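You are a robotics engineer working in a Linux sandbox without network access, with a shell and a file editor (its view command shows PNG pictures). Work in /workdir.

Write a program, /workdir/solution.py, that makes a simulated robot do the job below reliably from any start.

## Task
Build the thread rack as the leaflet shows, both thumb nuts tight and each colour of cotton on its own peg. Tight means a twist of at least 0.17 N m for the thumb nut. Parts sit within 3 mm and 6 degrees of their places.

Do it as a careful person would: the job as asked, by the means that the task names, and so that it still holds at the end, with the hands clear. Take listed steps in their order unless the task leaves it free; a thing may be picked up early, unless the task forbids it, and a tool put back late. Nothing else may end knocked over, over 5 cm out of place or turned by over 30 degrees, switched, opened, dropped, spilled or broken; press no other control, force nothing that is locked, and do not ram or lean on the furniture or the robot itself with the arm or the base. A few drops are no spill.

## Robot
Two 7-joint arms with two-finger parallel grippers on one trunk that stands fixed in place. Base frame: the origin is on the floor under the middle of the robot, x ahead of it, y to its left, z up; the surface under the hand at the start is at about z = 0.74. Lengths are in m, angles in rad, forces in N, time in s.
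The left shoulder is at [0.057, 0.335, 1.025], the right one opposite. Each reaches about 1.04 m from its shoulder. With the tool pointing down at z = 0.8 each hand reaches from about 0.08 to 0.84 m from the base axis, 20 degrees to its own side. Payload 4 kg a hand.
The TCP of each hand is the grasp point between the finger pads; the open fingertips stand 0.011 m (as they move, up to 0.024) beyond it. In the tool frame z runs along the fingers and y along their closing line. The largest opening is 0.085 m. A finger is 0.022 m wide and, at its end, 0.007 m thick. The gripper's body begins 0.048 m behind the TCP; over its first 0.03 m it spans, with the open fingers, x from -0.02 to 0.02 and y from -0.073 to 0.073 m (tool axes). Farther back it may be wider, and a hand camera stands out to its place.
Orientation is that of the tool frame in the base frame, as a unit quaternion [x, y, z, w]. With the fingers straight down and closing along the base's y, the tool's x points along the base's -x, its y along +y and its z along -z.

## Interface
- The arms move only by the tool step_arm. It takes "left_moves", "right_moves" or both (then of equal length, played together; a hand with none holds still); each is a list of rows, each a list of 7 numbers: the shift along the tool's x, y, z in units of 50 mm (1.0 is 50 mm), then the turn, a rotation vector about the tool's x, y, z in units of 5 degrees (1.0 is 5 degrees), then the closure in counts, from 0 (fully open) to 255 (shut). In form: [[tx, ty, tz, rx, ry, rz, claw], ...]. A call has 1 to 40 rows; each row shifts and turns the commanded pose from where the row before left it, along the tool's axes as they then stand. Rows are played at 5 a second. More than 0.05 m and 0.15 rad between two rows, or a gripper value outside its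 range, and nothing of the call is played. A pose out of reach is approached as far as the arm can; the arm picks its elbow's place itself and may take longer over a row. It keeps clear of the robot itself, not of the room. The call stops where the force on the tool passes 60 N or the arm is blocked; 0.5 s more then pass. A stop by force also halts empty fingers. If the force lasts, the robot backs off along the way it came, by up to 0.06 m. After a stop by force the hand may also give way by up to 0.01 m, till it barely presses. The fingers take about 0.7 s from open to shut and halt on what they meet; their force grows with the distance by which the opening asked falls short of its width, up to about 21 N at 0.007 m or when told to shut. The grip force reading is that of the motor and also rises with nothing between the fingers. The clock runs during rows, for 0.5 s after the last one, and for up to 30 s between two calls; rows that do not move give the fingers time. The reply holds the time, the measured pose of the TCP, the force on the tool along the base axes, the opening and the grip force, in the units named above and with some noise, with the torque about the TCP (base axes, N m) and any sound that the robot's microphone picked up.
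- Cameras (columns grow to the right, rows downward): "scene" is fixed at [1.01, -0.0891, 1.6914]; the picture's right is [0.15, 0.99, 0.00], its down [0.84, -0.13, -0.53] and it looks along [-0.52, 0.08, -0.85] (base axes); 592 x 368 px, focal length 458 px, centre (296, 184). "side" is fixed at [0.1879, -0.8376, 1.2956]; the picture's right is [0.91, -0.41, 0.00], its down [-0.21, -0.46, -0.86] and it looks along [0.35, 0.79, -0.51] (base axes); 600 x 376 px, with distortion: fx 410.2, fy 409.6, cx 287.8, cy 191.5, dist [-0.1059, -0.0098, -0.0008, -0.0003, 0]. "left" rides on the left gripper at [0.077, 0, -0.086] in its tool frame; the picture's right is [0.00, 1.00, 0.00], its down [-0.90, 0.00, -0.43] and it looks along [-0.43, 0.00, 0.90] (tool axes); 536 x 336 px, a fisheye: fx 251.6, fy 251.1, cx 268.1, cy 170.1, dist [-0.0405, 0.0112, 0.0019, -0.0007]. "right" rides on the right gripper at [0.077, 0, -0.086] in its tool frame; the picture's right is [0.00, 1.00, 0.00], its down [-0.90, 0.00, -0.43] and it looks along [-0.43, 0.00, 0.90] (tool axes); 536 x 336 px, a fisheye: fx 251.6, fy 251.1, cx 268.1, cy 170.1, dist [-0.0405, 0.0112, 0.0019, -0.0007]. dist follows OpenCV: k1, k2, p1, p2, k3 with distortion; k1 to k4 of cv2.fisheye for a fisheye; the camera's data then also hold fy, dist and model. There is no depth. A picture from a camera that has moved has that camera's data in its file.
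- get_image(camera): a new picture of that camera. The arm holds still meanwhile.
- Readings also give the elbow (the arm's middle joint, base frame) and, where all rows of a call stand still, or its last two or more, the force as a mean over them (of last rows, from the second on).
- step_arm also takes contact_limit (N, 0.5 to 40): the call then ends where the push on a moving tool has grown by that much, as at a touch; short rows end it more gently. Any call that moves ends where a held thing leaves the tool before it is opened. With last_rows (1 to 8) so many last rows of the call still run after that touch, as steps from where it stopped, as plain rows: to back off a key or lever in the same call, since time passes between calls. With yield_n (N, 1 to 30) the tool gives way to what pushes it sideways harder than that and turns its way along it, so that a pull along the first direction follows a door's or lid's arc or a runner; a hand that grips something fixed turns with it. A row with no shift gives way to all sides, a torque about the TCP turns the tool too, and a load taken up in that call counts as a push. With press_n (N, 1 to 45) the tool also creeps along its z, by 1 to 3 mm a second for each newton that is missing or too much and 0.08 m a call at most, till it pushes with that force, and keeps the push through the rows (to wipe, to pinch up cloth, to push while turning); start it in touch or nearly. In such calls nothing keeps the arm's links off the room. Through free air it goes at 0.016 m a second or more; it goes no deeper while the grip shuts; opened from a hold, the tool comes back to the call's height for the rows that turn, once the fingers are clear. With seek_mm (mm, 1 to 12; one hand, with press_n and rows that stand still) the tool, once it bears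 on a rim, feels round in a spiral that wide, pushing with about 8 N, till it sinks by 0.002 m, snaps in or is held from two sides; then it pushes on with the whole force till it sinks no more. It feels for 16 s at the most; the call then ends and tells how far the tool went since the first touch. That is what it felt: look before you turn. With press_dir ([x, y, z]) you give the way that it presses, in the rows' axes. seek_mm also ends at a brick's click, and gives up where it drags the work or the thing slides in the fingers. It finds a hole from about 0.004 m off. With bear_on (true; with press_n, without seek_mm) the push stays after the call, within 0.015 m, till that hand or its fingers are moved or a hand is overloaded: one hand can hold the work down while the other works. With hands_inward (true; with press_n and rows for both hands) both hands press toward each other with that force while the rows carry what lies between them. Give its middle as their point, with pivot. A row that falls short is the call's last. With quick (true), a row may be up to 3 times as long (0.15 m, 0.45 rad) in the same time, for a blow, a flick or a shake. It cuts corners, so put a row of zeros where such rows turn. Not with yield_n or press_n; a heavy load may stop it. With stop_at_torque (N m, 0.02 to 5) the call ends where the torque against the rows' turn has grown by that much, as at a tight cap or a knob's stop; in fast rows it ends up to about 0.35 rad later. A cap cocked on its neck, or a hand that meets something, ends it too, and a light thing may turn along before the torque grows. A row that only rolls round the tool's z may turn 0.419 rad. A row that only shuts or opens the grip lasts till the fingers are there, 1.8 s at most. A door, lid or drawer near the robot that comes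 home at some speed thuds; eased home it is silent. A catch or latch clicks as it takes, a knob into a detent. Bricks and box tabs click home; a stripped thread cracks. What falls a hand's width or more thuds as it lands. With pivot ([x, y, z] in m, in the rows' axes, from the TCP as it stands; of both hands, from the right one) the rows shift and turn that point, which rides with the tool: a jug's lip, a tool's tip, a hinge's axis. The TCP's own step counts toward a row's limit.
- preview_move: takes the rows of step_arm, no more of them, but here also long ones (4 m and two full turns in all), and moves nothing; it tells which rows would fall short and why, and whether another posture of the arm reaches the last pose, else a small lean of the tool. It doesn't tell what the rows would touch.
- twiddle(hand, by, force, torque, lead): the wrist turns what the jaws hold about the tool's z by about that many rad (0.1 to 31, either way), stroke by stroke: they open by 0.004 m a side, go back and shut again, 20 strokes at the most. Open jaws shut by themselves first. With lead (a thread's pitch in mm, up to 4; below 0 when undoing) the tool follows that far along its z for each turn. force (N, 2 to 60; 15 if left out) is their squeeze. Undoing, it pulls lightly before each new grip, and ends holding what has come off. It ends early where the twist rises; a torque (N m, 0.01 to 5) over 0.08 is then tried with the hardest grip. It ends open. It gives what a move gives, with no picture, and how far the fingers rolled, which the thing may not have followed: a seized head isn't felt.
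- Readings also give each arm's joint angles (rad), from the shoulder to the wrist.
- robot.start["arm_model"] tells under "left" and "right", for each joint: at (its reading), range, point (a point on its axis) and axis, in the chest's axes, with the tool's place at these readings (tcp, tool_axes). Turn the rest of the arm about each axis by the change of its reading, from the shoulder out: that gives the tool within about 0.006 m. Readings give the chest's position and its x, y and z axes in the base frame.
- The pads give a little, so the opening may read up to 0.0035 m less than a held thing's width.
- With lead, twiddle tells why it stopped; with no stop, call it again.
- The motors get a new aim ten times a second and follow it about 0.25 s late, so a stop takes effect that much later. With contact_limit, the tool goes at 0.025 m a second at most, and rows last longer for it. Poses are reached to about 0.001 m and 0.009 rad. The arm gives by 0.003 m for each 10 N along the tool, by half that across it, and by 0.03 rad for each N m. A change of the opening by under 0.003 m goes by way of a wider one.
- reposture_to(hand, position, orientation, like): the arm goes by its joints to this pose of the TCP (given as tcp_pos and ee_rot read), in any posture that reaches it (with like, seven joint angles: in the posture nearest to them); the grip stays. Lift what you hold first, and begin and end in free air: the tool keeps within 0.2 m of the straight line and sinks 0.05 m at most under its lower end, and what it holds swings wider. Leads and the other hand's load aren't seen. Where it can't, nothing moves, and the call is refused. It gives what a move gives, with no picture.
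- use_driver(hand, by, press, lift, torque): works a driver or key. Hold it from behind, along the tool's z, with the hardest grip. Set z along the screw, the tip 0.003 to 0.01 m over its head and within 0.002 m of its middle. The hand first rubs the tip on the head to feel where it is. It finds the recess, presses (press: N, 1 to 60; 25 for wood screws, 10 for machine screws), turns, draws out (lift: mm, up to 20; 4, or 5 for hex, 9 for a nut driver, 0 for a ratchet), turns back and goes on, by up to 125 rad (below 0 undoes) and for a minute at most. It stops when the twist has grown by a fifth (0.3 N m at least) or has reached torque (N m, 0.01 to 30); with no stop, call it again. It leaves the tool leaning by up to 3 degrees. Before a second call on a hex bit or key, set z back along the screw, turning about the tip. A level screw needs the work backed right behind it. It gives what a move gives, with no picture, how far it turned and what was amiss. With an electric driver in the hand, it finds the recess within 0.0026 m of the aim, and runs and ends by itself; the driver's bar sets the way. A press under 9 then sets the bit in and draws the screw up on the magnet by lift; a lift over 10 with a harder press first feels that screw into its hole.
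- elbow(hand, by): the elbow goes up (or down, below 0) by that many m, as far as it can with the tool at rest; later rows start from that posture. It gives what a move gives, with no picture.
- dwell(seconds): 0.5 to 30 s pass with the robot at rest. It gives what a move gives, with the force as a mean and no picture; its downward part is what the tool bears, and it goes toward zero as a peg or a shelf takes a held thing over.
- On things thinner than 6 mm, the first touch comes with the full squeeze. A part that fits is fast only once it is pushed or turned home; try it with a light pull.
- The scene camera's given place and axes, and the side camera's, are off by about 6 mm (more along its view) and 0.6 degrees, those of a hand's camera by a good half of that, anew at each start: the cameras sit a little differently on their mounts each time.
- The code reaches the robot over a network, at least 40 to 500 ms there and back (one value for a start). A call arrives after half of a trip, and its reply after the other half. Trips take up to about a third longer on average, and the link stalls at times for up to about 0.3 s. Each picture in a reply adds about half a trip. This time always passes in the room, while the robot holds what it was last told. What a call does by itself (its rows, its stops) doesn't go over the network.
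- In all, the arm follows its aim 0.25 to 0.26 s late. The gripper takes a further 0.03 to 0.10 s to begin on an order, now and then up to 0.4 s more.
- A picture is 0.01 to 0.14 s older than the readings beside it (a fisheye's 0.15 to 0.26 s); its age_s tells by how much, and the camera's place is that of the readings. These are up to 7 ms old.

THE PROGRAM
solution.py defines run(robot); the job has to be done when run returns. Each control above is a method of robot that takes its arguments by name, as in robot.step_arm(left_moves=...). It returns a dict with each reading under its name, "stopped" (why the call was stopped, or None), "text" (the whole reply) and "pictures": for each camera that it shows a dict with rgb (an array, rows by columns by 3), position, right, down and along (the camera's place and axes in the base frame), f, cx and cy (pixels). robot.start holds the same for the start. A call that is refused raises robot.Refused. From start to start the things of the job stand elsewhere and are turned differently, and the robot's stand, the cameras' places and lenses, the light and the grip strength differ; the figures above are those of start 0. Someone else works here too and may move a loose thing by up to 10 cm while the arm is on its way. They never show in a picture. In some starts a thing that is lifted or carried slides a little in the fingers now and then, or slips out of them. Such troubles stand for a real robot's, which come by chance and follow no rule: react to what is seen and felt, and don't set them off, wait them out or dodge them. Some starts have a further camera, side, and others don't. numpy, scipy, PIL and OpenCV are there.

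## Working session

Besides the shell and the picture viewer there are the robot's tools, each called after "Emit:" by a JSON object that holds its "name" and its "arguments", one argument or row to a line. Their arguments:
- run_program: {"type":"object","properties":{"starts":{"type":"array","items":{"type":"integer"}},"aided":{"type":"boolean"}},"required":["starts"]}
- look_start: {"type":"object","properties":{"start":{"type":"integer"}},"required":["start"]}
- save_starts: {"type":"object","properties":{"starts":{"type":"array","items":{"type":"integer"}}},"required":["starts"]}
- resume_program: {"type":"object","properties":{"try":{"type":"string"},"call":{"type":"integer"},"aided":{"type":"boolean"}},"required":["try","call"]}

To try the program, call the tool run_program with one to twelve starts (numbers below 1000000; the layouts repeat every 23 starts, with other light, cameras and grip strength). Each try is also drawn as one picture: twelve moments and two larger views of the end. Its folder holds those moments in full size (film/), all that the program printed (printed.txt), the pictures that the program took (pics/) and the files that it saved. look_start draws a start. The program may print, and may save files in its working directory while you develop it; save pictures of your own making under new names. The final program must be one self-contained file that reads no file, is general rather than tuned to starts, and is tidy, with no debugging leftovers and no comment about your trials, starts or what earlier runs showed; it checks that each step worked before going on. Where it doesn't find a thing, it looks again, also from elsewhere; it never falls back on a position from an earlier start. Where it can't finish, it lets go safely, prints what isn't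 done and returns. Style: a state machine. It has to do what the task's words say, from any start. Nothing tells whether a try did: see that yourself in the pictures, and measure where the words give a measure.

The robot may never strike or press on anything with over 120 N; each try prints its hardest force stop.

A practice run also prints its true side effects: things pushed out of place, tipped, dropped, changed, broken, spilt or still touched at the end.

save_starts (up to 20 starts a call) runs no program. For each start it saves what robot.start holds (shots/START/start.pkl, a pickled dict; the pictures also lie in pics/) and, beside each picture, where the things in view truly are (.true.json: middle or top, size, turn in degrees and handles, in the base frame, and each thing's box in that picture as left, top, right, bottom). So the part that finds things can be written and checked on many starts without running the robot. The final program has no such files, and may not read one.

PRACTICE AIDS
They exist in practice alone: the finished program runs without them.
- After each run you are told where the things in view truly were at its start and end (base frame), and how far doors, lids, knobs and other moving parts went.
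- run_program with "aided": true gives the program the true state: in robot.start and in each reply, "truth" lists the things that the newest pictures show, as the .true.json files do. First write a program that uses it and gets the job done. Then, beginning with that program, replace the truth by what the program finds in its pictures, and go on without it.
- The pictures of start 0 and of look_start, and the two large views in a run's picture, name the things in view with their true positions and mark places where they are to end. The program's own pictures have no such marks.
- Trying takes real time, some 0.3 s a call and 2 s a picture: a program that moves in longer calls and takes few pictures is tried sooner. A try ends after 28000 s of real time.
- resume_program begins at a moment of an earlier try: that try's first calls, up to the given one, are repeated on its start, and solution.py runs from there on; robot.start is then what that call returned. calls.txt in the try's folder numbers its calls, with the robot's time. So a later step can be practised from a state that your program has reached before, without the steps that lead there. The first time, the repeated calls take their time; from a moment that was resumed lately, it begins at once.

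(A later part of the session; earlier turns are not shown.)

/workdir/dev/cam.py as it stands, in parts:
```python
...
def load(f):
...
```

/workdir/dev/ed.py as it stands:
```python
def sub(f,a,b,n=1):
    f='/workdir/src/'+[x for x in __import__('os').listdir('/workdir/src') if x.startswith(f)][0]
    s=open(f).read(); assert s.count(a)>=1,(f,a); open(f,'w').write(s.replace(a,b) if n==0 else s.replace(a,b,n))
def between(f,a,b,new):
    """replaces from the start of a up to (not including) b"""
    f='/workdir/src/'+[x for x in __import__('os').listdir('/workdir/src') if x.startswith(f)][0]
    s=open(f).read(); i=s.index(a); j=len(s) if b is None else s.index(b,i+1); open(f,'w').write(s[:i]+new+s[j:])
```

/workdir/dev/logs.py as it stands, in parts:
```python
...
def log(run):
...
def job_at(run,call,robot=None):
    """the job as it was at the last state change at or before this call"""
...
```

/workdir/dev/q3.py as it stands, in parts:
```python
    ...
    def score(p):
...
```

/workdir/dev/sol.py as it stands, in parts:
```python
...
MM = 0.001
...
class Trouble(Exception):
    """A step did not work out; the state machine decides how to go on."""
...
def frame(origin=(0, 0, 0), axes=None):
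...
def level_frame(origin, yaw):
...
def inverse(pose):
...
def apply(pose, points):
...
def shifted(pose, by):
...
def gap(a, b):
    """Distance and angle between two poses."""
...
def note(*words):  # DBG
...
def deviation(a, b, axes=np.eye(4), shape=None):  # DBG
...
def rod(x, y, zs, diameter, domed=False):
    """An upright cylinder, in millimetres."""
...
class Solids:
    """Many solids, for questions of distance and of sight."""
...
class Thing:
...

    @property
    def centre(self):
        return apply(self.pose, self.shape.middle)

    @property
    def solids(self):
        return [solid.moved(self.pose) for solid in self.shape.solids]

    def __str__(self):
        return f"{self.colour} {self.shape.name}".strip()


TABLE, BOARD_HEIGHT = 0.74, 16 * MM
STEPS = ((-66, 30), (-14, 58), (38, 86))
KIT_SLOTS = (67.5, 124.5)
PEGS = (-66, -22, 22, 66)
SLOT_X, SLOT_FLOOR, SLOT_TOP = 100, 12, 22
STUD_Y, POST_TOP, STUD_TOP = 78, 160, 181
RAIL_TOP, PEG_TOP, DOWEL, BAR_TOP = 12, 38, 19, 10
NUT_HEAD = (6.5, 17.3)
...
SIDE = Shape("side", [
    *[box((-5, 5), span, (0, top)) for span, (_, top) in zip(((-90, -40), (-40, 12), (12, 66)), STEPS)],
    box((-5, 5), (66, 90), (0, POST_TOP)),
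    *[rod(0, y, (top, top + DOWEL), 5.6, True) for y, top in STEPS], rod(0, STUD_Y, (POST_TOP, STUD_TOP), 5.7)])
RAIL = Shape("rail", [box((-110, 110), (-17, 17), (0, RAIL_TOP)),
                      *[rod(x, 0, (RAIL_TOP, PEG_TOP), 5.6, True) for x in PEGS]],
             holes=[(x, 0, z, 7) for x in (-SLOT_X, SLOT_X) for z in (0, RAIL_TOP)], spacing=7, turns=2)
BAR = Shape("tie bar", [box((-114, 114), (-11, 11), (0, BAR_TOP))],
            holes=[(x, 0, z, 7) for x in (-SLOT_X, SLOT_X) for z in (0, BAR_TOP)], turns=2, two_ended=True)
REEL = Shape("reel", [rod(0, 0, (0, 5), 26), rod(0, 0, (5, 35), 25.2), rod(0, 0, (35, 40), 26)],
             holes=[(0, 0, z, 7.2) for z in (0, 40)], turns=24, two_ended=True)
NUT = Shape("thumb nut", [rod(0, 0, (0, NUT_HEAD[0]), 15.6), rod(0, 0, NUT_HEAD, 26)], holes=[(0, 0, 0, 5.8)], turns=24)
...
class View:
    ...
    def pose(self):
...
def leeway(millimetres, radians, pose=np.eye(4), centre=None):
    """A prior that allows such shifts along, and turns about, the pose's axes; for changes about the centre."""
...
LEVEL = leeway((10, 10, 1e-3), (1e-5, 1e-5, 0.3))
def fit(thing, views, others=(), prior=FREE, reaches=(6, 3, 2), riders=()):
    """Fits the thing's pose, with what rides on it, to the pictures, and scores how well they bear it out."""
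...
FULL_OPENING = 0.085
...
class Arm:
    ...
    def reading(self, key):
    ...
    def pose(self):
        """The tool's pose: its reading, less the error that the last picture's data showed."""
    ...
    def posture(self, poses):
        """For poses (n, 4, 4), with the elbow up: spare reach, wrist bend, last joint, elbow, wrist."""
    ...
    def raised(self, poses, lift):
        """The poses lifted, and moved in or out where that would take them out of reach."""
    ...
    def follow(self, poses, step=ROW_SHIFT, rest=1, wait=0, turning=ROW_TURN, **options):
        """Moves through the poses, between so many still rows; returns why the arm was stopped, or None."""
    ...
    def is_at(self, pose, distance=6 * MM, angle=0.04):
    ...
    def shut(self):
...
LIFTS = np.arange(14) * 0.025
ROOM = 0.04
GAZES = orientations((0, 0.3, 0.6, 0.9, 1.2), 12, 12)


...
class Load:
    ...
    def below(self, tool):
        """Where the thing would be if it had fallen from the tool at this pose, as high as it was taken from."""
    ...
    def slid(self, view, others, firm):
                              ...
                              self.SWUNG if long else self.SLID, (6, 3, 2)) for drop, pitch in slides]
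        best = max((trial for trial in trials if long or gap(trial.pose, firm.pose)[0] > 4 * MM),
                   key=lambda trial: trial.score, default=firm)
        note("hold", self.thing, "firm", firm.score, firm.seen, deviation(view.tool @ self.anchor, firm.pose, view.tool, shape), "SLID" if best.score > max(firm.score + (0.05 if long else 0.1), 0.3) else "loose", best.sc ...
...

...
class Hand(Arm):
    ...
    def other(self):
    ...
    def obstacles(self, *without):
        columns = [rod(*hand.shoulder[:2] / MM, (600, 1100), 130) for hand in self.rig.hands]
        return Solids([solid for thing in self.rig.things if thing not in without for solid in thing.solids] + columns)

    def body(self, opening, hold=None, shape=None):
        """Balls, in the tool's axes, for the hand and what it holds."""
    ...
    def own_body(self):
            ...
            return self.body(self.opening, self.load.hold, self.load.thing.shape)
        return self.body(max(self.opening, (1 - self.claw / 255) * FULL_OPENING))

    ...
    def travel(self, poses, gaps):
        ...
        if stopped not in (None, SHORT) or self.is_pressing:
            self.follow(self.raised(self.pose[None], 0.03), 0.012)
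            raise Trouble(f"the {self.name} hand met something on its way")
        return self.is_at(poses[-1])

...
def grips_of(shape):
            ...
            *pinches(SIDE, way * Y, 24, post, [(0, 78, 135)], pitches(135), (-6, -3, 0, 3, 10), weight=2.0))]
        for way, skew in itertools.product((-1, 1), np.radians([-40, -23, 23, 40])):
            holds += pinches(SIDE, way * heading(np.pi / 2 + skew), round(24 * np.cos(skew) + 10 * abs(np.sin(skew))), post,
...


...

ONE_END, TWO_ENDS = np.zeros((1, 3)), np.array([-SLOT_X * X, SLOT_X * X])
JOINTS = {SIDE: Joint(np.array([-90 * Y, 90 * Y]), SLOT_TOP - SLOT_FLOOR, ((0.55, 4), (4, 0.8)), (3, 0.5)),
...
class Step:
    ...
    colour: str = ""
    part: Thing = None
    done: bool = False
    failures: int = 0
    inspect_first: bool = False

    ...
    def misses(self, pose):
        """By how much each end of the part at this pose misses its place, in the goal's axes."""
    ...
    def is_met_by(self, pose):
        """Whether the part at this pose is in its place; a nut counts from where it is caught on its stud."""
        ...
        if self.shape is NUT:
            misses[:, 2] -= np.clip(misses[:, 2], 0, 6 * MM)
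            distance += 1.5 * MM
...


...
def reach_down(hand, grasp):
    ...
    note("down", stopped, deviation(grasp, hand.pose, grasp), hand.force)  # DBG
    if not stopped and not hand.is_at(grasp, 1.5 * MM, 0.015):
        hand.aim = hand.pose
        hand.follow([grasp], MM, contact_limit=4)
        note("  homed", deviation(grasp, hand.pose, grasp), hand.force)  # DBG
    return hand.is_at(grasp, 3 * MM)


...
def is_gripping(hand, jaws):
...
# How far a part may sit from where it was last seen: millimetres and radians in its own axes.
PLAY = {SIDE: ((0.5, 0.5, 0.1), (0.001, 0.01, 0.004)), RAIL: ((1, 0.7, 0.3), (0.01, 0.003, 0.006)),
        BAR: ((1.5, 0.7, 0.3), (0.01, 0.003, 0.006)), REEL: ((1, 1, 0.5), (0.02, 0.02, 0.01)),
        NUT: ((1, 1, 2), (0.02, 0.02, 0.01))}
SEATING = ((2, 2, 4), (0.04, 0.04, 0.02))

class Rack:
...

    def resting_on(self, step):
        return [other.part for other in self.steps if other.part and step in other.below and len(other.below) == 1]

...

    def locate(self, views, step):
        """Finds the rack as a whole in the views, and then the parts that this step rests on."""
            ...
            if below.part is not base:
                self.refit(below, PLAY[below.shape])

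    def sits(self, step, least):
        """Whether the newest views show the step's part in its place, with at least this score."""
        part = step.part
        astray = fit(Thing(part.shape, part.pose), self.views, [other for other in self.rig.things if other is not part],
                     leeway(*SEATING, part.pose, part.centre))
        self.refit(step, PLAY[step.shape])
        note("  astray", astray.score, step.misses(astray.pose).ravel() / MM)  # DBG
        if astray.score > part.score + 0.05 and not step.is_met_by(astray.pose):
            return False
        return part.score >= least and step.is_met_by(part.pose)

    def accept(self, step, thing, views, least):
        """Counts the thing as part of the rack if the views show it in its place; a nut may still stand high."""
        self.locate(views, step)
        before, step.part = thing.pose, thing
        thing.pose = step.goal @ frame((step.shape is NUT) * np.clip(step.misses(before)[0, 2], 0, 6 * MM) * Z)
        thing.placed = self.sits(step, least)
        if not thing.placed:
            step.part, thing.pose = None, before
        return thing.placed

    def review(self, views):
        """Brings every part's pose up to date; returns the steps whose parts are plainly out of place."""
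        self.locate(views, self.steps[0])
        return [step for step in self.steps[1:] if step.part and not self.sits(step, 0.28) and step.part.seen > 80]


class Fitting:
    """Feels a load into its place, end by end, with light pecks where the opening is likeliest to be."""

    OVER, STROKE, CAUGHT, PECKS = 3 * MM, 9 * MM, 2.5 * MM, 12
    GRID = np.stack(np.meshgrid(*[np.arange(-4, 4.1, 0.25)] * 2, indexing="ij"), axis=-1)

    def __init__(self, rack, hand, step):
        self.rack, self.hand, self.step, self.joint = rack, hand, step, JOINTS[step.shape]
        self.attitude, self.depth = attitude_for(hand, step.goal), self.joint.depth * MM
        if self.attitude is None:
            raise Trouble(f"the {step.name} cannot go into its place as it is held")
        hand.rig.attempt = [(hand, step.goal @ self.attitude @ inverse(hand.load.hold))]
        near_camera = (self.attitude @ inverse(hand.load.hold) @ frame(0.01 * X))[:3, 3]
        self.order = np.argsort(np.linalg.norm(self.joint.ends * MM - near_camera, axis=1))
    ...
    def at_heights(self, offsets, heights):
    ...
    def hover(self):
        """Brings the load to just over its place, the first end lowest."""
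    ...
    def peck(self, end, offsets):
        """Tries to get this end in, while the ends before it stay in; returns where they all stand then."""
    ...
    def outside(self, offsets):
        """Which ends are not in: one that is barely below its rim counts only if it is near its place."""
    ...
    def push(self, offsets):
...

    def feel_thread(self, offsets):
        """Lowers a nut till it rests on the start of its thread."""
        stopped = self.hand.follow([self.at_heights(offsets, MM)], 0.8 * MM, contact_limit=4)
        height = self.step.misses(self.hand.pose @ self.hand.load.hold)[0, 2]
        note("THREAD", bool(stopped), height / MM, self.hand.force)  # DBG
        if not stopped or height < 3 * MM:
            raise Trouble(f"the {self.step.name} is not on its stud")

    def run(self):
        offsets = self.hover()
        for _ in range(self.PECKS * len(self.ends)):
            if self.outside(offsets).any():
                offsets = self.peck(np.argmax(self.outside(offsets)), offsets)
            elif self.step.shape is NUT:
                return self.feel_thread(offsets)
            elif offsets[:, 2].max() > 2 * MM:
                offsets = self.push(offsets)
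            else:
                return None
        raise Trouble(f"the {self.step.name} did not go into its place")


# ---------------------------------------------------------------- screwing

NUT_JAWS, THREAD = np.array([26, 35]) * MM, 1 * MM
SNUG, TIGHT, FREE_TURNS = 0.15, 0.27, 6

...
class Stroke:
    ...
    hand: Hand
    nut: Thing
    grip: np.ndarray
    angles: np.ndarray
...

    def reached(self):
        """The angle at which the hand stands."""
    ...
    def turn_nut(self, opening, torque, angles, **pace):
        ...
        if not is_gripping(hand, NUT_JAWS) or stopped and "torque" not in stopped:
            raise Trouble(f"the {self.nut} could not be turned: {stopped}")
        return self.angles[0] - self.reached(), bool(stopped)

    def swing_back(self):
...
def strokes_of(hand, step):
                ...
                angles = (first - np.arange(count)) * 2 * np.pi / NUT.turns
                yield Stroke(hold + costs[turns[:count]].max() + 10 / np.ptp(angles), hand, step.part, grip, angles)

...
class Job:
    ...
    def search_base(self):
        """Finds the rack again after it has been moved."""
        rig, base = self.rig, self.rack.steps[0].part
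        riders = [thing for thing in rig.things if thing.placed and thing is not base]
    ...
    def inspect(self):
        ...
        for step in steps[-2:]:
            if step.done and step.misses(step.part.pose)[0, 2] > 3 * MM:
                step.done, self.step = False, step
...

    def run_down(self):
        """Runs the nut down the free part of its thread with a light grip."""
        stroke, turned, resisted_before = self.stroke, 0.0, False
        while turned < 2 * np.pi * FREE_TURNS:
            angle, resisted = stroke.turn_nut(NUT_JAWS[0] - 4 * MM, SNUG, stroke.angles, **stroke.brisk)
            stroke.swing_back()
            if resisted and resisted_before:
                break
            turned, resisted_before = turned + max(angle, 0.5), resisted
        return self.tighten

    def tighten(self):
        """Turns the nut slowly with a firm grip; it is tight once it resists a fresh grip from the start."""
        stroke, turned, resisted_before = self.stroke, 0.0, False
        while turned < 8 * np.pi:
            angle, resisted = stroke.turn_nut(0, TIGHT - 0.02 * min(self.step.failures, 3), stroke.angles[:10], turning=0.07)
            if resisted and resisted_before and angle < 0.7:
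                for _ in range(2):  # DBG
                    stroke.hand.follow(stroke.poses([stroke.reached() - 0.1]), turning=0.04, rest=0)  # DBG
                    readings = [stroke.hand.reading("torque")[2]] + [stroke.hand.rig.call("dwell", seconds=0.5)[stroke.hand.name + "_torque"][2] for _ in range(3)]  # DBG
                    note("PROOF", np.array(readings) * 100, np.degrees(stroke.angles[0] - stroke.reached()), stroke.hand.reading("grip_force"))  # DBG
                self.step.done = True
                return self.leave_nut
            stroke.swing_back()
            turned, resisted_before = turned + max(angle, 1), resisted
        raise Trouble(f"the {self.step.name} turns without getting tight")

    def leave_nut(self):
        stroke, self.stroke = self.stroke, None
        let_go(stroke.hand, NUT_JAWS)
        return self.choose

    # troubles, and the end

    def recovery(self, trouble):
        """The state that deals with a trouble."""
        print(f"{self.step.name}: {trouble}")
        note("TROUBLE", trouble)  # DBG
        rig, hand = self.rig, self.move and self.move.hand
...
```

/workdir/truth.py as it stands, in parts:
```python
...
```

View /workdir/v/a.png

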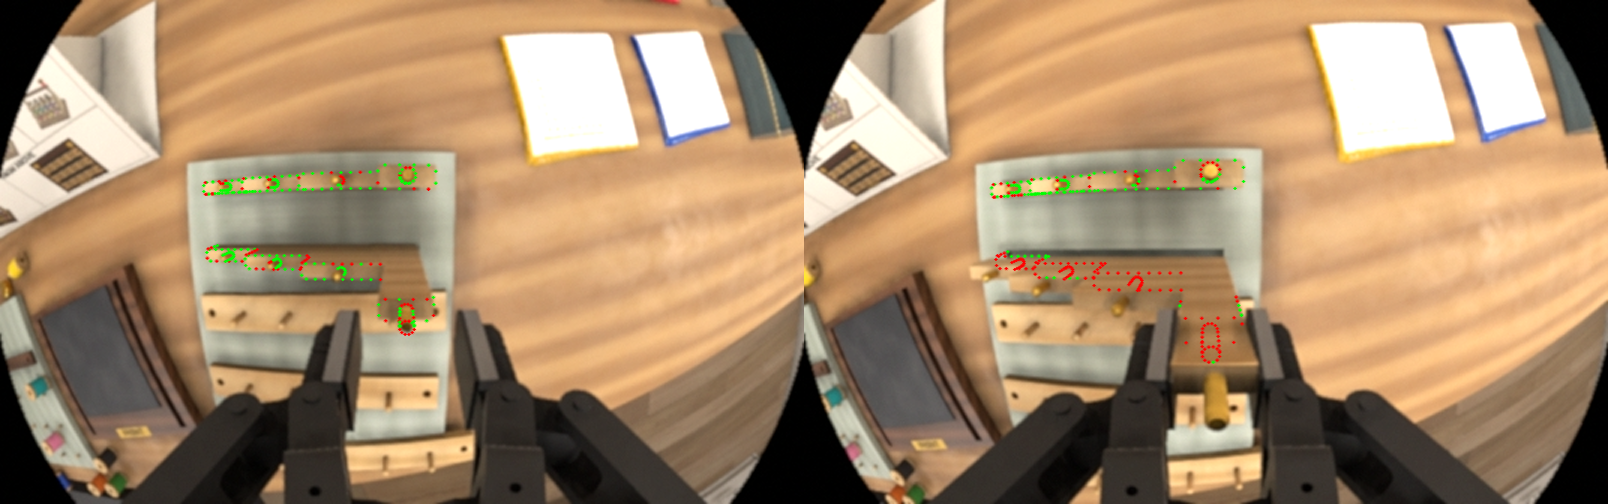

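```bash
cd /workdir; python3 dev/cl.py 019_start40 374 384 -t | cut -c1-520 | head -8; python3 dev/tr.py 019_start24 "not there" 1 1 3 | cut -c1-170;  python3 dev/tr.py 019_start42 "not there" 1 1 2 | cut -c1-170; python3 dev/tr.py 019_start29 "not there" 1 1 2 | cut -c1-170; grep -h "plan .* reel" runs/019*/notes.txt | sed 's/\[ /[/g; s/  */ /g' | awk '{x=$15; sub(/\[/,"",x); if (x+0<290) print $5,$7,$8,$10,$15,$16}' | sort -k5 | head -30
```

```text
374 step_arm left 20 {} t 626.5 [0.1841, -0.061, 0.8635] F [-0.1, -0.5, -0.1] o 0.0308 q [1.29, 0.77, -0.71, 1.94, 1.16, 1.36, 0.11]  |left hand out of reach, approached as far as the arm can: row 18 (row 18: the arm would meet the robot's body; short by 0.007 m and 0.035 rad)
375 elbow left 0 {'by': 0.2} t 628.2 [0.1841, -0.0609, 0.8635] F [0.3, -0.4, -0.2] o 0.0308 q [1.51, 0.67, -0.36, 1.95, 1.02, 1.15, 0.22]  |left hand out of reach, approached as far as the arm can: row 1
376 step_arm left 5 {} t 629.1 [0.1842, -0.061, 0.8635] F [-0.1, 0.2, -0.5] o 0.0308 q [1.51, 0.67, -0.36, 1.95, 1.02, 1.15, 0.22]  |left hand out of reach, approached as far as the arm can: row 1 (row 1: the arm would meet the robot's body; short by 0.015 m and 0.122 rad)
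377 step_arm left 11 {} t 632.0 [0.1838, -0.0617, 1.1499] F [0.0, 0.4, 0.0] o 0.0308 q [1.35, 0.29, -0.56, 1.47, 0.81, 1.72, 0.87]  |
378 reposture_to left 0 {} t 639.6 [0.1393, 0.6815, 1.1501] F [1.1, -0.2, 0.7] o 0.0308 q [-1.26, 0.11, 0.11, 1.41, -0.01, 1.63, 0.01]  |
379 step_arm left 32 {} t 646.5 [0.2182, -0.0022, 0.8468] F [-0.4, -0.4, -0.5] o 0.0308 q [1.11, 0.88, -0.89, 2.05, 1.22, 1.51, 0.13]  |left hand out of reach, approached as far as the arm can: row 31 (row 31: the arm would meet the robot's body; short by 0.012 m and 0.052 rad)
380 elbow left 0 {'by': 0.2} t 648.0 [0.2184, -0.0021, 0.8468] F [-1.1, -0.8, 0.0] o 0.0308 q [1.28, 0.76, -0.6, 2.06, 1.13, 1.29, 0.23]  |left hand out of reach, approached as far as the arm can: row 1
381 step_arm left 4 {} t 648.9 [0.2184, -0.0022, 0.8469] F [0.1, 0.0, 0.3] o 0.0308 q [1.28, 0.76, -0.61, 2.06, 1.13, 1.29, 0.23]  |left hand out of reach, approached as far as the arm can: row 1 (row 1: the arm would meet the robot's body; short by 0.025 m and 0.105 rad)
--- 019_start24
 262.2 c141 p62 == pick left side cpu 43
 269.8 c142 p62 not there left [-2.7 -1.7 5.2 -0.1 -0.1 0.3] [-0.5 0.1 1. 1.4 -0.1 1.7 0.2]
 278.3 c145 p63 confirm side 0.67 0.67 165 [0.6 -0.9 0. -0. 0. -0. ]
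--- 019_start24
 310.4 c167 p70 == pick right side cpu 47
 328.4 c169 p70 not there left [2.4 34.9 22.5 0.4 1.2 2.3] [0.3 1.2 -0.1 0.7 -1. 0.5 1.2]
 329.8 c171 p71 confirm side 0.59 0.59 144 [-0.8 1. -0. -0. 0. 0.2]
--- 019_start24
1037.5 c620 p226 stroke left 5.13 [285. 15.] pitch 0.00 [0. 0. 30.2]
1049.3 c622 p226 not there left [7.3 29.4 7.3 0.3 0. -1.2] [0.9 0.8 0.9 1. -0.6 1.6 -2. ]
1052.0 c625 p227 locate 0.60 1461 [0.9 -0.1 -0. 0. 0. -0.1]
--- 019_start42
 723.1 c444 p169 == pick red reel cpu 64
 735.7 c446 p169 not there left [26.8 25.5 38.3 0.1 0.1 4. ] [1. 1. -0. 0.8 -0. 1.3 0.4]
 737.3 c448 p170 confirm red reel 0.51 0.50 98 [-0.6 -0.3 -0. -0. -0. -0.7]
--- 019_start42
 767.5 c466 p176 afresh left [0.8 1.1 -0.8 1.6 2.3 1. -2.1]
 787.1 c469 p176 not there left [41.6 24. 27.1 1. 0.1 4.5] [0.7 1.1 -0.8 1.1 0.4 0.8 0.7]
 791.2 c472 p177 confirm orange reel 0.57 0.57 70 [-0.6 -0.5 0. 0. -0. -0. ]
--- 019_start29
 716.7 c372 p141 == pick blue reel cpu 45
 721.8 c373 p141 not there right [67. -35.5 32.8 4.9 -3. 11.9] [0.2 0.6 -0.7 1.9 0.3 0.9 -0.7]
 725.6 c376 p142 confirm blue reel 0.61 0.60 79 [-0.3 -0.1 -0. 0. -0. -0. ]
plan reel cpu   
plan reel cpu   
plan reel cpu   
plan reel cpu   
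plan reel cpu   
plan reel cpu   
plan reel cpu   
plan reel cpu   
plan reel cpu   
plan reel cpu   
plan reel cpu   
plan reel cpu   
plan reel cpu   
plan reel cpu   
plan reel cpu   
plan reel cpu   
plan reel cpu   
plan reel cpu   
plan reel cpu   
plan reel cpu   
plan reel cpu   
plan reel cpu   
plan reel cpu   
plan reel cpu   
plan reel cpu   
plan reel cpu   
plan reel cpu   
plan reel cpu   
plan reel cpu   
plan reel cpu   
```

View /workdir/start0/pics/000_scene.png

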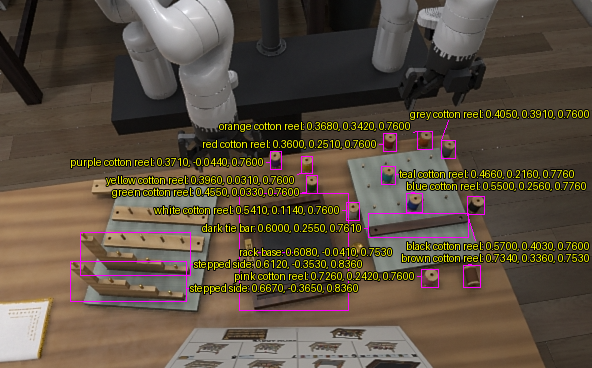

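```bash
cd /workdir && cat > /tmp/a.py <<'E'
import sys; sys.path.insert(0,'/workdir/dev')
from vt import *
from logs import *
import json
c=json.load(open('/workdir/start0/pics/000_scene.json'))
def back(u,v,z):
    d=np.array(c['along'])+np.array(c['right'])*(u-c['cx'])/c['f']+np.array(c['down'])*(v-c['cy'])/c['f']; p=np.array(c['position']); return p+d*(z-p[2])/d[2]
for n,(u,v) in dict(mast=(275,47),bl=(113,58),fl=(113,107),fr=(437,84),br=(425,24),arm=(392,66),arm2=(155,92)).items(): print(n,back(u,v,0.74))
L=log('019_start40'); job=job_at('019_start40',374); h=job.rig.hands[0]
for i in (374,376,379,381,382,383):
    r=L[i][2]
    if 'left_tcp_pos' not in r: continue
    p=frame(r['left_tcp_pos'],Rotation.from_quat(r['left_ee_rot']).as_matrix()); _,_,_,e,w=h.posture(p[None]); print(i,p[:3,3],'wrist',w[0],'elbow',e[0],r['left_elbow'],'cam',apply(p,[0.08,0,-0.1]))
print(job.move.grasp, h.posture(job.move.grasp[None])[4])
im=cv2.imread('/workdir/start0/pics/000_side.png'); im2=cv2.imread('/workdir/runs/019_start40/film/06_408s.png') if 0 else None
E
python3 /tmp/a.py; ls runs/019_start40/film; grep -h "plan .* reel [lr]" runs/019*/notes.txt | sed 's/\[ /[/g; s/  */ /g' | awk '{x=$15; sub(/\[/,"",x); if (x+0<300) print $5,$7,$8,$10,$15,$16,$17}' | sort -k5 | head -5
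```

```text
mast [-0.066   0.0109  0.74  ]
bl [-0.0913 -0.4678  0.74  ]
fl [ 0.103  -0.4567  0.74  ]
fr [0.1536 0.4452 0.74  ]
br [-0.0988  0.4878  0.74  ]
arm [0.0648 0.3378 0.74  ]
arm2 [ 0.0643 -0.3438  0.74  ]
374 [ 0.1841 -0.061   0.8635] wrist [-0.0189 -0.0756  1.0967] elbow [0.0126 0.0863 1.3643] [0.147, 0.054, 1.3312] cam [ 0.0625 -0.0926  0.8884]
376 [ 0.1842 -0.061   0.8635] wrist [-0.0184 -0.0752  1.0971] elbow [0.0129 0.0868 1.3647] [0.0802, 0.0742, 1.3568] cam [ 0.0627 -0.0927  0.8887]
379 [ 0.2182 -0.0022  0.8468] wrist [ 0.01   -0.0478  1.0713] elbow [0.0266 0.0772 1.3593] [0.2108, 0.0428, 1.2961] cam [ 0.0947 -0.0314  0.8643]
381 [ 0.2184 -0.0022  0.8469] wrist [ 0.0106 -0.0472  1.0718] elbow [0.027  0.0778 1.3598] [0.1489, 0.0596, 1.3321] cam [ 0.0949 -0.0313  0.8646]
382 [0.1329 0.68   1.1501] wrist [0.1324 0.6796 1.4596] elbow [0.0688 0.3722 1.4431] [0.0857, 0.3666, 1.4432] cam [0.1501 0.758  1.2502]
383 [0.1389 0.6823 1.1511] wrist [0.1379 0.6815 1.4606] elbow [0.07   0.3751 1.4427] [0.0914, 0.3714, 1.4428] cam [0.1559 0.7602 1.2513]
[[-0.7069 -0.0582  0.7049  0.1758]
 [-0.0239  0.998   0.0584 -0.0206]
 [-0.7069  0.0244 -0.7069  0.7694]
 [ 0.      0.      0.      1.    ]] [[-0.0423 -0.0387  0.9882]]
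00_0s.png
01_59s.png
02_101s.png
03_164s.png
04_248s.png
05_390s.png
06_544s.png
07_792s.png
08_928s.png
09_1143s.png
10_1337s.png
11_1645s.png
orange right 5.50 0.00 ] from [412.8
yellow left 4.29 0.00 ] from [534.7
orange right 8.32 1.83 ] from [567.6
orange right 6.29 1.39 ] from [578.6
yellow right 6.16 1.05 ] from [582.1
```

View /workdir/runs/019_start39/film/00_0s.png

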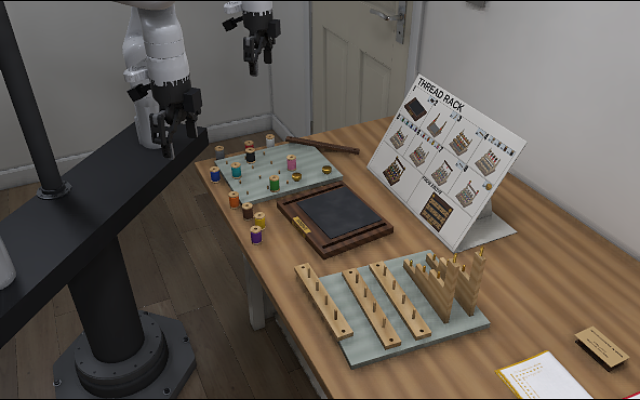

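```bash
cd /workdir; for d in runs/019* runs/018*; do grep -A8 "plan .* side [lr]" $d/notes.txt | grep "plan .* side [lr]\|shut" | sed 's/\[ */[/g; s/  */ /g' | awk -v d=${d#runs/} '/plan/{l=$7" "$8" p"$10" "$12" "$13" "$14" "($20=="None"?"":"STOP")} /shut/{if ($5>11) print d, l, "shut", $5}'; done | head -50; cat dev/pl.py | head -60
```

```text
019_start24 left 2.54 p15.00 [-3.7 78. 148.8]  shut 24.00
019_start32 right 7.22 p75.30 [13.8 78. 138.7] STOP shut 23.90
019_start39 right 10.39 p75.23 [12. 67.9 139.2]  shut 24.90
019_start39 right 10.13 p85.33 [14.8 71.7 136.4] STOP shut 26.30
019_start40 right 2.38 p15.25 [3.7 78. 148.8]  shut 24.20
018_start11 right 6.50 p60.36 [12.4 78. 142.2] STOP shut 24.00
018_start11 right 7.27 p75.48 [13.8 78. 138.7] STOP shut 23.90
018_start13 right 7.83 p75.38 [13.8 78. 138.7] STOP shut 24.10
018_start16 right 10.02 p75.26 [12. 67.9 139.2]  shut 24.50
018_start16 right 7.20 p75.43 [13.8 78. 138.7] STOP shut 32.70
018_start4 right 10.20 p75.29 [9. 74.2 137.6] STOP shut 25.90
# offline planning through all steps: pl.py 4 5 (cached layouts) or 017_start3 (survey snapshot of a run)
from q16 import *
from logs import *
sol.note=lambda *a:None
def rig_of(s):
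    if s.isdigit(): return setup(int(s))
    n=int(s.split('start')[1])%23; rig=fake_rig(n); job=sol.restore([x for x in states(s) if x[1]=='choose'][0][3],None)
    for h in rig.hands: h.reposture(h.berth)
    rig.things,rig.area,rig.ground=job.rig.things,job.rig.area,job.rig.ground
    import os,pickle
    if os.path.exists('/workdir/dev/cache/th_%d.pkl'%n): rig.things=[Thing(SHAPES[a],b,colour=c) for a,b,c in pickle.load(open('/workdir/dev/cache/th_%d.pkl'%n,'rb'))]
    rig.ground=Delaunay(np.vstack([apply(thing.pose, thing.shape.middle + 0.9 * (thing.shape.corners - thing.shape.middle)) for thing in rig.things if thing.shape is not LEAFLET])[:, :2])
    for t in rig.things: t.placed=False
    return rig
def plan_all(s,only=None,quiet=5):
    rig=rig_of(s); S=leaflet_steps(); S[0].part=rig.all(BASE)[0]; out=[]; T0=time.time()
    for st in S[1:]:
        things=[t for t in rig.all(st.shape) if not t.placed and t.colour==st.colour]
        for k in range(4 if not only or any(o in st.name for o in only) else 0):
            t0=time.time(); m=plan(rig,things,[o.goal for o in S if (o.shape,o.colour)==(st.shape,st.colour) and not o.part])
            if m is None: out.append(st.name+' NONE'); break
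            if m.cost>quiet or m.stop is not None or k: out.append('%s %s %.1f p%.0f j%.0f%s%s'%(st.name.replace(' reel',''),m.hand.name[0],m.cost,np.degrees(np.pi-tilt_of(m.grasp)),m.jaws[1]/MM,' (%.0fs)'%(time.time()-t0) if time.time()-t0>2 else '','' if m.stop is None else ' via%s t%.0f'%(m.stop[:3,3].round(2),np.degrees(tilt_of(m.stop)))))
            if m.stop is None: m.thing.pose=st.goal; m.thing.placed=True; st.part=m.thing; break
            m.thing.pose=m.stop
        if st.part is None:
            st.part=things[0] if things else Thing(st.shape,st.goal); st.part.pose=st.goal; st.part.placed=True
        if st.shape is NUT:
            k=cheapest(x for h in rig.hands for x in strokes_of(h,st)); out.append('stroke '+('NONE' if k is None else '%s %.0fdeg p%.0f c%.0f'%(k.hand.name[0],np.degrees(np.ptp(k.angles)),np.degrees(np.pi-tilt_of(k.grip)),k.cost)))
    print(s,'%.0fs'%(time.time()-T0),' | '.join(out),flush=True)
if __name__=='__main__':
    only=[a[2:] for a in sys.argv[1:] if a.startswith('--')]
    for s in sys.argv[1:]:
        if not s.startswith('--'): plan_all(s,only)
```

```bash
cd /workdir && cat > dev/e20.py <<'E'
from ed import *
# grips
sub('60','np.radians([-40, -23, 23, 40])','np.radians([-23, 23])')
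# robot's own body, opening on the way
sub('50','''        columns = [rod(*hand.shoulder[:2] / MM, (600, 1100), 130) for hand in self.rig.hands]
        return Solids([solid for thing in self.rig.things if thing not in without for solid in thing.solids] + columns)''',
'''        trunk = [MAST, *(rod(*hand.shoulder[:2] / MM, (600, 1100), 130) for hand in self.rig.hands)]
        return Solids([solid for thing in self.rig.things if thing not in without for solid in thing.solids] + trunk)''')
sub('50','ROOM = 0.04\n','ROOM = 0.04\nMAST = rod(-66, 0, (700, 1700), 80)\n')
sub('50','return self.body(max(self.opening, (1 - self.claw / 255) * FULL_OPENING))','return self.body((1 - self.claw / 255) * FULL_OPENING)')
sub('50','''            self.follow(self.raised(self.pose[None], 0.03), 0.012)
            raise Trouble(f"the {self.name} hand met something on its way")''',
'''            self.follow(self.raised(self.pose[None], 0.03), 0.012)
            raise Trouble(f"the {self.name} hand was stopped on its way: {stopped or 'it touches something'}")''')
# a hidden load says nothing
sub('50','''        best = max((trial for trial in trials if long or gap(trial.pose, firm.pose)[0] > 4 * MM),
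                   key=lambda trial: trial.score, default=firm)''',
'''        best = max((trial for trial in trials if trial.seen > 20 and (long or gap(trial.pose, firm.pose)[0] > 4 * MM)),
                   key=lambda trial: trial.score, default=firm)''')
# homing
sub('70','''    if not stopped and not hand.is_at(grasp, 1.5 * MM, 0.015):
        hand.aim = hand.pose
        hand.follow([grasp], MM, contact_limit=4)
        note("  homed", deviation(grasp, hand.pose, grasp), hand.force)  # DBG
''','''    for allowed in (1.5 * MM, 2.5 * MM):
        if not stopped and not hand.is_at(grasp, allowed, 10 * allowed):
            hand.aim = between(hand.aim, hand.pose, 0.5)
            stopped = hand.follow([grasp], MM, contact_limit=4)
            note("  homed", deviation(grasp, hand.pose, grasp), hand.force)  # DBG
''')
# the rack's parts are anchored
between('70','PLAY = {','SEATING =','''PLAY = {SIDE: ((0.5, 0.5, 0.03), (0.0003, 0.008, 0.004)), RAIL: ((1, 0.7, 0.05), (0.002, 0.0005, 0.006)),
        BAR: ((1.5, 0.7, 0.05), (0.002, 0.0005, 0.006)), REEL: ((1, 1, 0.2), (0.02, 0.02, 0.01)),
        NUT: ((1, 1, 0.05), (0.01, 0.01, 0.01))}
''')
between('70','    def resting_on(self, step):','    def locate(self','''    @property
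    def base(self):
        return self.steps[0].part

    def remember(self, step):
        step.seat = inverse(self.base.pose) @ step.part.pose

    def refit(self, step):
        """Fits a part anew, starting from where it was last remembered, so that errors do not add up."""
        part = step.part
        riders = [other.part for other in self.steps if other.part and other.below == (step,)]
        change = self.base.pose @ step.seat @ inverse(part.pose)
        for thing in (part, *riders):
            thing.pose = change @ thing.pose
        before = part.pose  # DBG
        fit(part, self.views, self.rig.things, leeway(*PLAY[step.shape], part.pose, part.centre), (3, 2), riders)
        note("  refit", step.name, part.score, part.seen, deviation(before, part.pose, before), "off", step.misses(part.pose).ravel() / MM)  # DBG

''')
sub('70','self.refit(below, PLAY[below.shape])','self.refit(below)')
between('70','    def sits(self, step, least):','class Fitting:','''    def sits(self, step, least):
        """Whether the newest views show the step's part in its place, with at least this score."""
        part = step.part
        self.refit(step)
        astray = fit(Thing(part.shape, part.pose), self.views, [other for other in self.rig.things if other is not part],
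                     leeway(*SEATING, part.pose, part.centre))
        note("  astray", astray.score, step.misses(astray.pose).ravel() / MM)  # DBG
        if astray.score > part.score + 0.06 and not step.is_met_by(astray.pose):
            return False
        if part.score < least or not (step.is_met_by(part.pose) or step.is_met_by(astray.pose)):
            return False
        self.remember(step)
        return True

    def accept(self, step, thing, views, least):
        """Counts the thing as part of the rack if the views show it in its place; a nut may still stand high."""
        self.locate(views, step)
        before, step.part = thing.pose, thing
        thing.pose = step.goal @ frame((step.shape is NUT) * np.clip(step.misses(before)[0, 2], 0, NUT_TRAVEL) * Z)
        self.remember(step)
        thing.placed = self.sits(step, least)
        if not thing.placed:
            step.part, thing.pose = None, before
        return thing.placed

    def review(self, views):
        """Brings every part's pose up to date; returns the steps whose parts are plainly out of place."""
        self.locate(views, self.steps[0])
        return [step for step in self.steps[1:] if step.part and not self.sits(step, 0.28) and step.part.seen > 80]

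    def stands_high(self, step):
        """Whether the newest views show the step's nut well above its seat."""
        others = [other for other in self.rig.things if other is not step.part]
        low, high = (fit(Thing(NUT, shifted(step.part.pose, height * Z)), self.views, others, LEVEL, (3, 2))
                     for height in (0, 0.8 * NUT_TRAVEL))
        note("  high", step.name, low.score, high.score, low.seen)  # DBG
        return high.score > low.score + 0.08


''')
sub('65','    part: Thing = None\n','    part: Thing = None\n    seat: np.ndarray = None\n')
sub('65','np.clip(misses[:, 2], 0, 6 * MM)','np.clip(misses[:, 2], 0, NUT_TRAVEL)')
sub('65','ONE_END, TWO_ENDS =','NUT_TRAVEL = 6.5 * MM\nONE_END, TWO_ENDS =')
# fitting
between('70','    def feel_thread(self','# ---------------------------------------------------------------- screwing','''    def feel_thread(self, offsets):
        """Lowers a nut till it rests on the start of its thread."""
        self.hand.follow([self.at_heights(offsets, MM)], 0.8 * MM, contact_limit=4)
        height = self.step.misses(self.hand.pose @ self.hand.load.hold)[0, 2]
        note("THREAD", height / MM, self.hand.force)  # DBG
        if height < 3 * MM:
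            raise Trouble(f"the {self.step.name} is not on its stud")

    def run(self):
        offsets, pushes = self.hover(), 0
        for _ in range(self.PECKS * len(self.ends)):
            if self.outside(offsets).any():
                offsets = self.peck(np.argmax(self.outside(offsets)), offsets)
            elif self.step.shape is NUT:
                return self.feel_thread(offsets)
            elif offsets[:, 2].max() > (2 + pushes) * MM:
                offsets, pushes = self.push(offsets), pushes + 1
            else:
                return None
        raise Trouble(f"the {self.step.name} did not go into its place")


''')
# screwing
sub('70','SNUG, TIGHT, FREE_TURNS = 0.15, 0.27, 6','SNUG, FIRM, TIGHT, FREE_TURNS = 0.15, 0.2, 0.27, 6')
between('70','    nut: Thing\n    grip','    def reached(self)','''    step: Step
    grip: np.ndarray
    angles: np.ndarray

    def poses(self, angles):
        """The tool's poses at these angles, going down with the thread."""
        centre = self.step.part.pose[:3, 3]
        return [level_frame(centre + THREAD * (angle - self.angles[0]) / (2 * np.pi) * Z, angle) @ self.grip for angle in angles]

    def sink(self, by):
        """Notes that the nut has gone down its thread, at most to its seat."""
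        nut = self.step.part
        nut.pose = shifted(nut.pose, -min(by, self.step.misses(nut.pose)[0, 2]) * Z)

''')
sub('70','''            raise Trouble(f"the {self.nut} could not be turned: {stopped}")
        return self.angles[0] - self.reached(), bool(stopped)
''','''            raise Trouble(f"the {self.step.name} could not be turned: {stopped or 'it is not between the fingers'}")
        return self.angles[0] - self.reached(), bool(stopped)

    def twists(self):
        """Turns the nut on in short steps with the hardest grip, and yields the twist that stays after each."""
        hand = self.hand
        while True:
            self.swing_back()
            hand.shut()
            for angle in np.arange(self.angles[0], self.angles[-1], -0.1)[1:]:
                if hand.follow(self.poses([angle]), turning=0.04, rest=0) or not is_gripping(hand, NUT_JAWS):
                    raise Trouble(f"the fingers lost the {self.step.name}")
                note("TWIST", hand.reading("torque")[2], np.degrees(self.angles[0] - self.reached()), hand.opening / MM, hand.force, hand.reading("grip_force"))  # DBG
                yield hand.reading("torque")[2]
''')
sub('70','hand, step.part, grip, angles)','hand, step, grip, angles)')
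between('80','    def run_down(self):','    def leave_nut(self):','''    def run_down(self):
        """Runs the nut down the free part of its thread with a light grip."""
        stroke, resisted_before = self.stroke, False
        while self.step.misses(self.step.part.pose)[0, 2] > 0.3 * MM:
            angle, resisted = stroke.turn_nut(NUT_JAWS[0] - 4 * MM, SNUG, stroke.angles, **stroke.brisk)
            stroke.sink(THREAD * max(angle, 0.5) / (2 * np.pi))
            stroke.swing_back()
            if resisted and resisted_before:
                break
            resisted_before = resisted
        return self.tighten

    def tighten(self):
        """Turns the nut slowly with a firm grip, till it resists a fresh grip from the start."""
        stroke, turned, resisted_before = self.stroke, 0.0, False
        stroke.sink(NUT_TRAVEL)
        self.rack.remember(self.step)
        while turned < 10 * np.pi:
            angle, resisted = stroke.turn_nut(0, FIRM, stroke.angles[:10], turning=0.07)
            if resisted and resisted_before and angle < 0.7:
                return self.wrench
            stroke.swing_back()
            turned, resisted_before = turned + max(angle, 1), resisted
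        raise Trouble(f"the {self.step.name} turns without getting tight")

    def wrench(self):
        """Gives the nut its last twist, by steps that end without the recoil of a torque stop."""
        twists = []
        for twist in itertools.islice(self.stroke.twists(), 12):
            twists.append(twist)
            if twist > TIGHT:
                break
        if max(twists) < FIRM and np.mean(twists[-6:]) < FIRM / 2:
            raise Trouble(f"the {self.step.name} is not tight yet")
        self.step.done = True
        return self.leave_nut

''')
sub('70','SNUG, FIRM, TIGHT, FREE_TURNS = 0.15, 0.2, 0.27, 6','SNUG, FIRM, TIGHT = 0.15, 0.2, 0.27')
sub('80','if step.done and step.misses(step.part.pose)[0, 2] > 3 * MM:','if step.done and self.rack.stands_high(step):')
sub('80','rig, base = self.rig, self.rack.steps[0].part','rig, base = self.rig, self.rack.base')
E
cd dev && python3 e20.py && cd .. && python3 build.py --log --nosol && python3 dev/lint.py | grep -v "unused local"; cat dev/fe.py; sed -n 1,200p dev/logwrap.py | head -120
```

```text
UNDEFINED run RESUME
UNDEFINED run SKIP
UNDEFINED call CAP
UNDEFINED call REAL
unused _run
unused persistent_id
unused persistent_load
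attrs? []
# finder evaluation on logged surveys: fe.py RUN...
from q16 import *
from logs import *
import pickle,os
sol.note=lambda *a:None
def survey_of(run):
    p='/workdir/dev/cache/sv_%s.pkl'%run
    s=[x for x in states(run) if x[1]=='choose'][0]; c0=[x for x in states(run) if x[1]=='survey'][-1][0]; job=sol.restore(s[3],None)
    if not os.path.exists(p):
        L=[]
        with open(glob.glob(f'/workdir/runs/{run}/log.pkl')[0],'rb') as f:
            for _ in range(s[0]+1): L.append(pickle.load(f))
        pickle.dump(L,open(p,'wb'))
    L=pickle.load(open(p,'rb')); V=[view_at(L,job,c) for c in range(c0,s[0]+1) if L[c][0]=='get_image']
    T={}
    for x in L:
        for t in x[2].get('truth') or []:
            if 'reel' in t['name'] or 'bar' in t['name']: T[t['name']]=t
    return job,V,T
def report(run,things,T):
    out=[]
    for n,t in T.items():
        c=np.array(t['centre']); m=min((x for x in things if x.shape in(REEL,BAR)),key=lambda x:np.linalg.norm(x.centre-c)); d=np.linalg.norm(m.centre-c)
        if d>.003: out.append('MISS %s %s t%s d%.0f'%(n.split()[0],c,t.get('tilt'),d/MM))
        elif m.shape is REEL and m.colour!=n.split()[0]: out.append('COL %s as %s'%(n.split()[0],m.colour))
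    for x in things:
        if x.shape in (REEL,BAR) and T and min(np.linalg.norm(x.centre-t['centre']) for t in T.values())>.003: out.append('FALSE %s %s %.2f'%(x,x.centre.round(3),x.score))
    print(run,len(T),'nuts',[(round(x.score,2),int(np.degrees(tilt_of(x.pose)))) for x in things if x.shape is NUT],'rails',[round(x.score,2) for x in things if x.shape is RAIL],'minreel %.2f'%min(x.score for x in things if x.shape is REEL),out,flush=True)
if __name__=='__main__':
  for run in sys.argv[1:]:
    if run.startswith('--'): continue
    job,V,T=survey_of(run); t0=time.time()
    if '--redo' in sys.argv:
        job.rig.things=[t for t in job.rig.things if t.shape not in (REEL,NUT,RAIL,BAR)]; mark_slots(job.rig.things); job.take_stock(V,job.rig.area); print('%.0fs'%(time.time()-t0),end=' ')
    report(run,job.rig.things,T)


def snapshot(job, state):
    import pickle, io
    class P(pickle.Pickler):
        def persistent_id(self, o):
            if isinstance(o, Shape): return ('shape', o.name)
            if o is job.rig.robot: return ('robot', '')
            if isinstance(o, View): return ('view', '')
    b = io.BytesIO(); reply = job.rig.reply
    job.rig.reply = {k: v for k, v in reply.items() if k not in ('pictures', 'truth')}
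    P(b).dump(job); job.rig.reply = reply
    with open('states.pkl', 'ab') as f: pickle.dump((CLOCK[1], state.__name__, job.step and job.step.name, b.getvalue()), f)
    import time
    note('==', state.__name__, job.step and job.step.name, 'cpu %.0f' % time.process_time())
Job.snapshot = snapshot


def restore(blob, robot):
    import pickle, io
    shapes = {s.name: s for s in globals().values() if isinstance(s, Shape)}
    class U(pickle.Unpickler):
        def persistent_load(self, pid): return shapes[pid[1]] if pid[0] == 'shape' else robot if pid[0] == 'robot' else None
        def find_class(self, module, name):
            return globals()[name] if name in globals() and isinstance(globals()[name], type) and not module.startswith(('numpy', 'scipy')) else super().find_class(module, name)
    job = U(io.BytesIO(blob)).load(); job.views = []; job.rack.views = []
    return job


_run = run
def run(robot):
    import pickle, time, sys, types
    if __name__ not in sys.modules or getattr(sys.modules[__name__], 'Job', None) is not Job:
        m = types.ModuleType(__name__); m.__dict__.update(globals()); sys.modules[__name__] = m
    began = time.time()
    class Cap(BaseException): pass
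    class Spy:
        Refused = robot.Refused
        start = robot.start
        def __getattr__(self, name):
            def call(**kw):
                t = time.time(); CLOCK[1] += 1
                if CLOCK[0] > CAP or t - began > REAL: raise Cap()
                try:
                    r = getattr(robot, name)(**kw)
                except robot.Refused as e:
                    pickle.dump((name, kw, {'refused': str(e)}, 0), f); f.flush()
                    raise
                CLOCK[0] = r.get('time_s', CLOCK[0]); CLOCK[2] += name == 'get_image'
                pickle.dump((name, kw, r, time.time() - t), f); f.flush()
                return r
            return call
    with open('log.pkl', 'wb') as f:
        pickle.dump(('start', {}, robot.start, 0), f)
        try:
            if 'RESUME' in globals():
                job = restore(RESUME[1], Spy()); job.rig.reply = {**job.rig.reply, **robot.start}
                job.run(getattr(job, RESUME[0]))
            else:
                job = Job(Spy()); job.rack.steps = [s for s in job.rack.steps if not any(k in s.name for k in SKIP)]; job.run()
        except Cap:
            print('CAP', CLOCK)
        note('real', time.time() - began, 'began', time.strftime('%H:%M:%S', time.gmtime(began)))
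```

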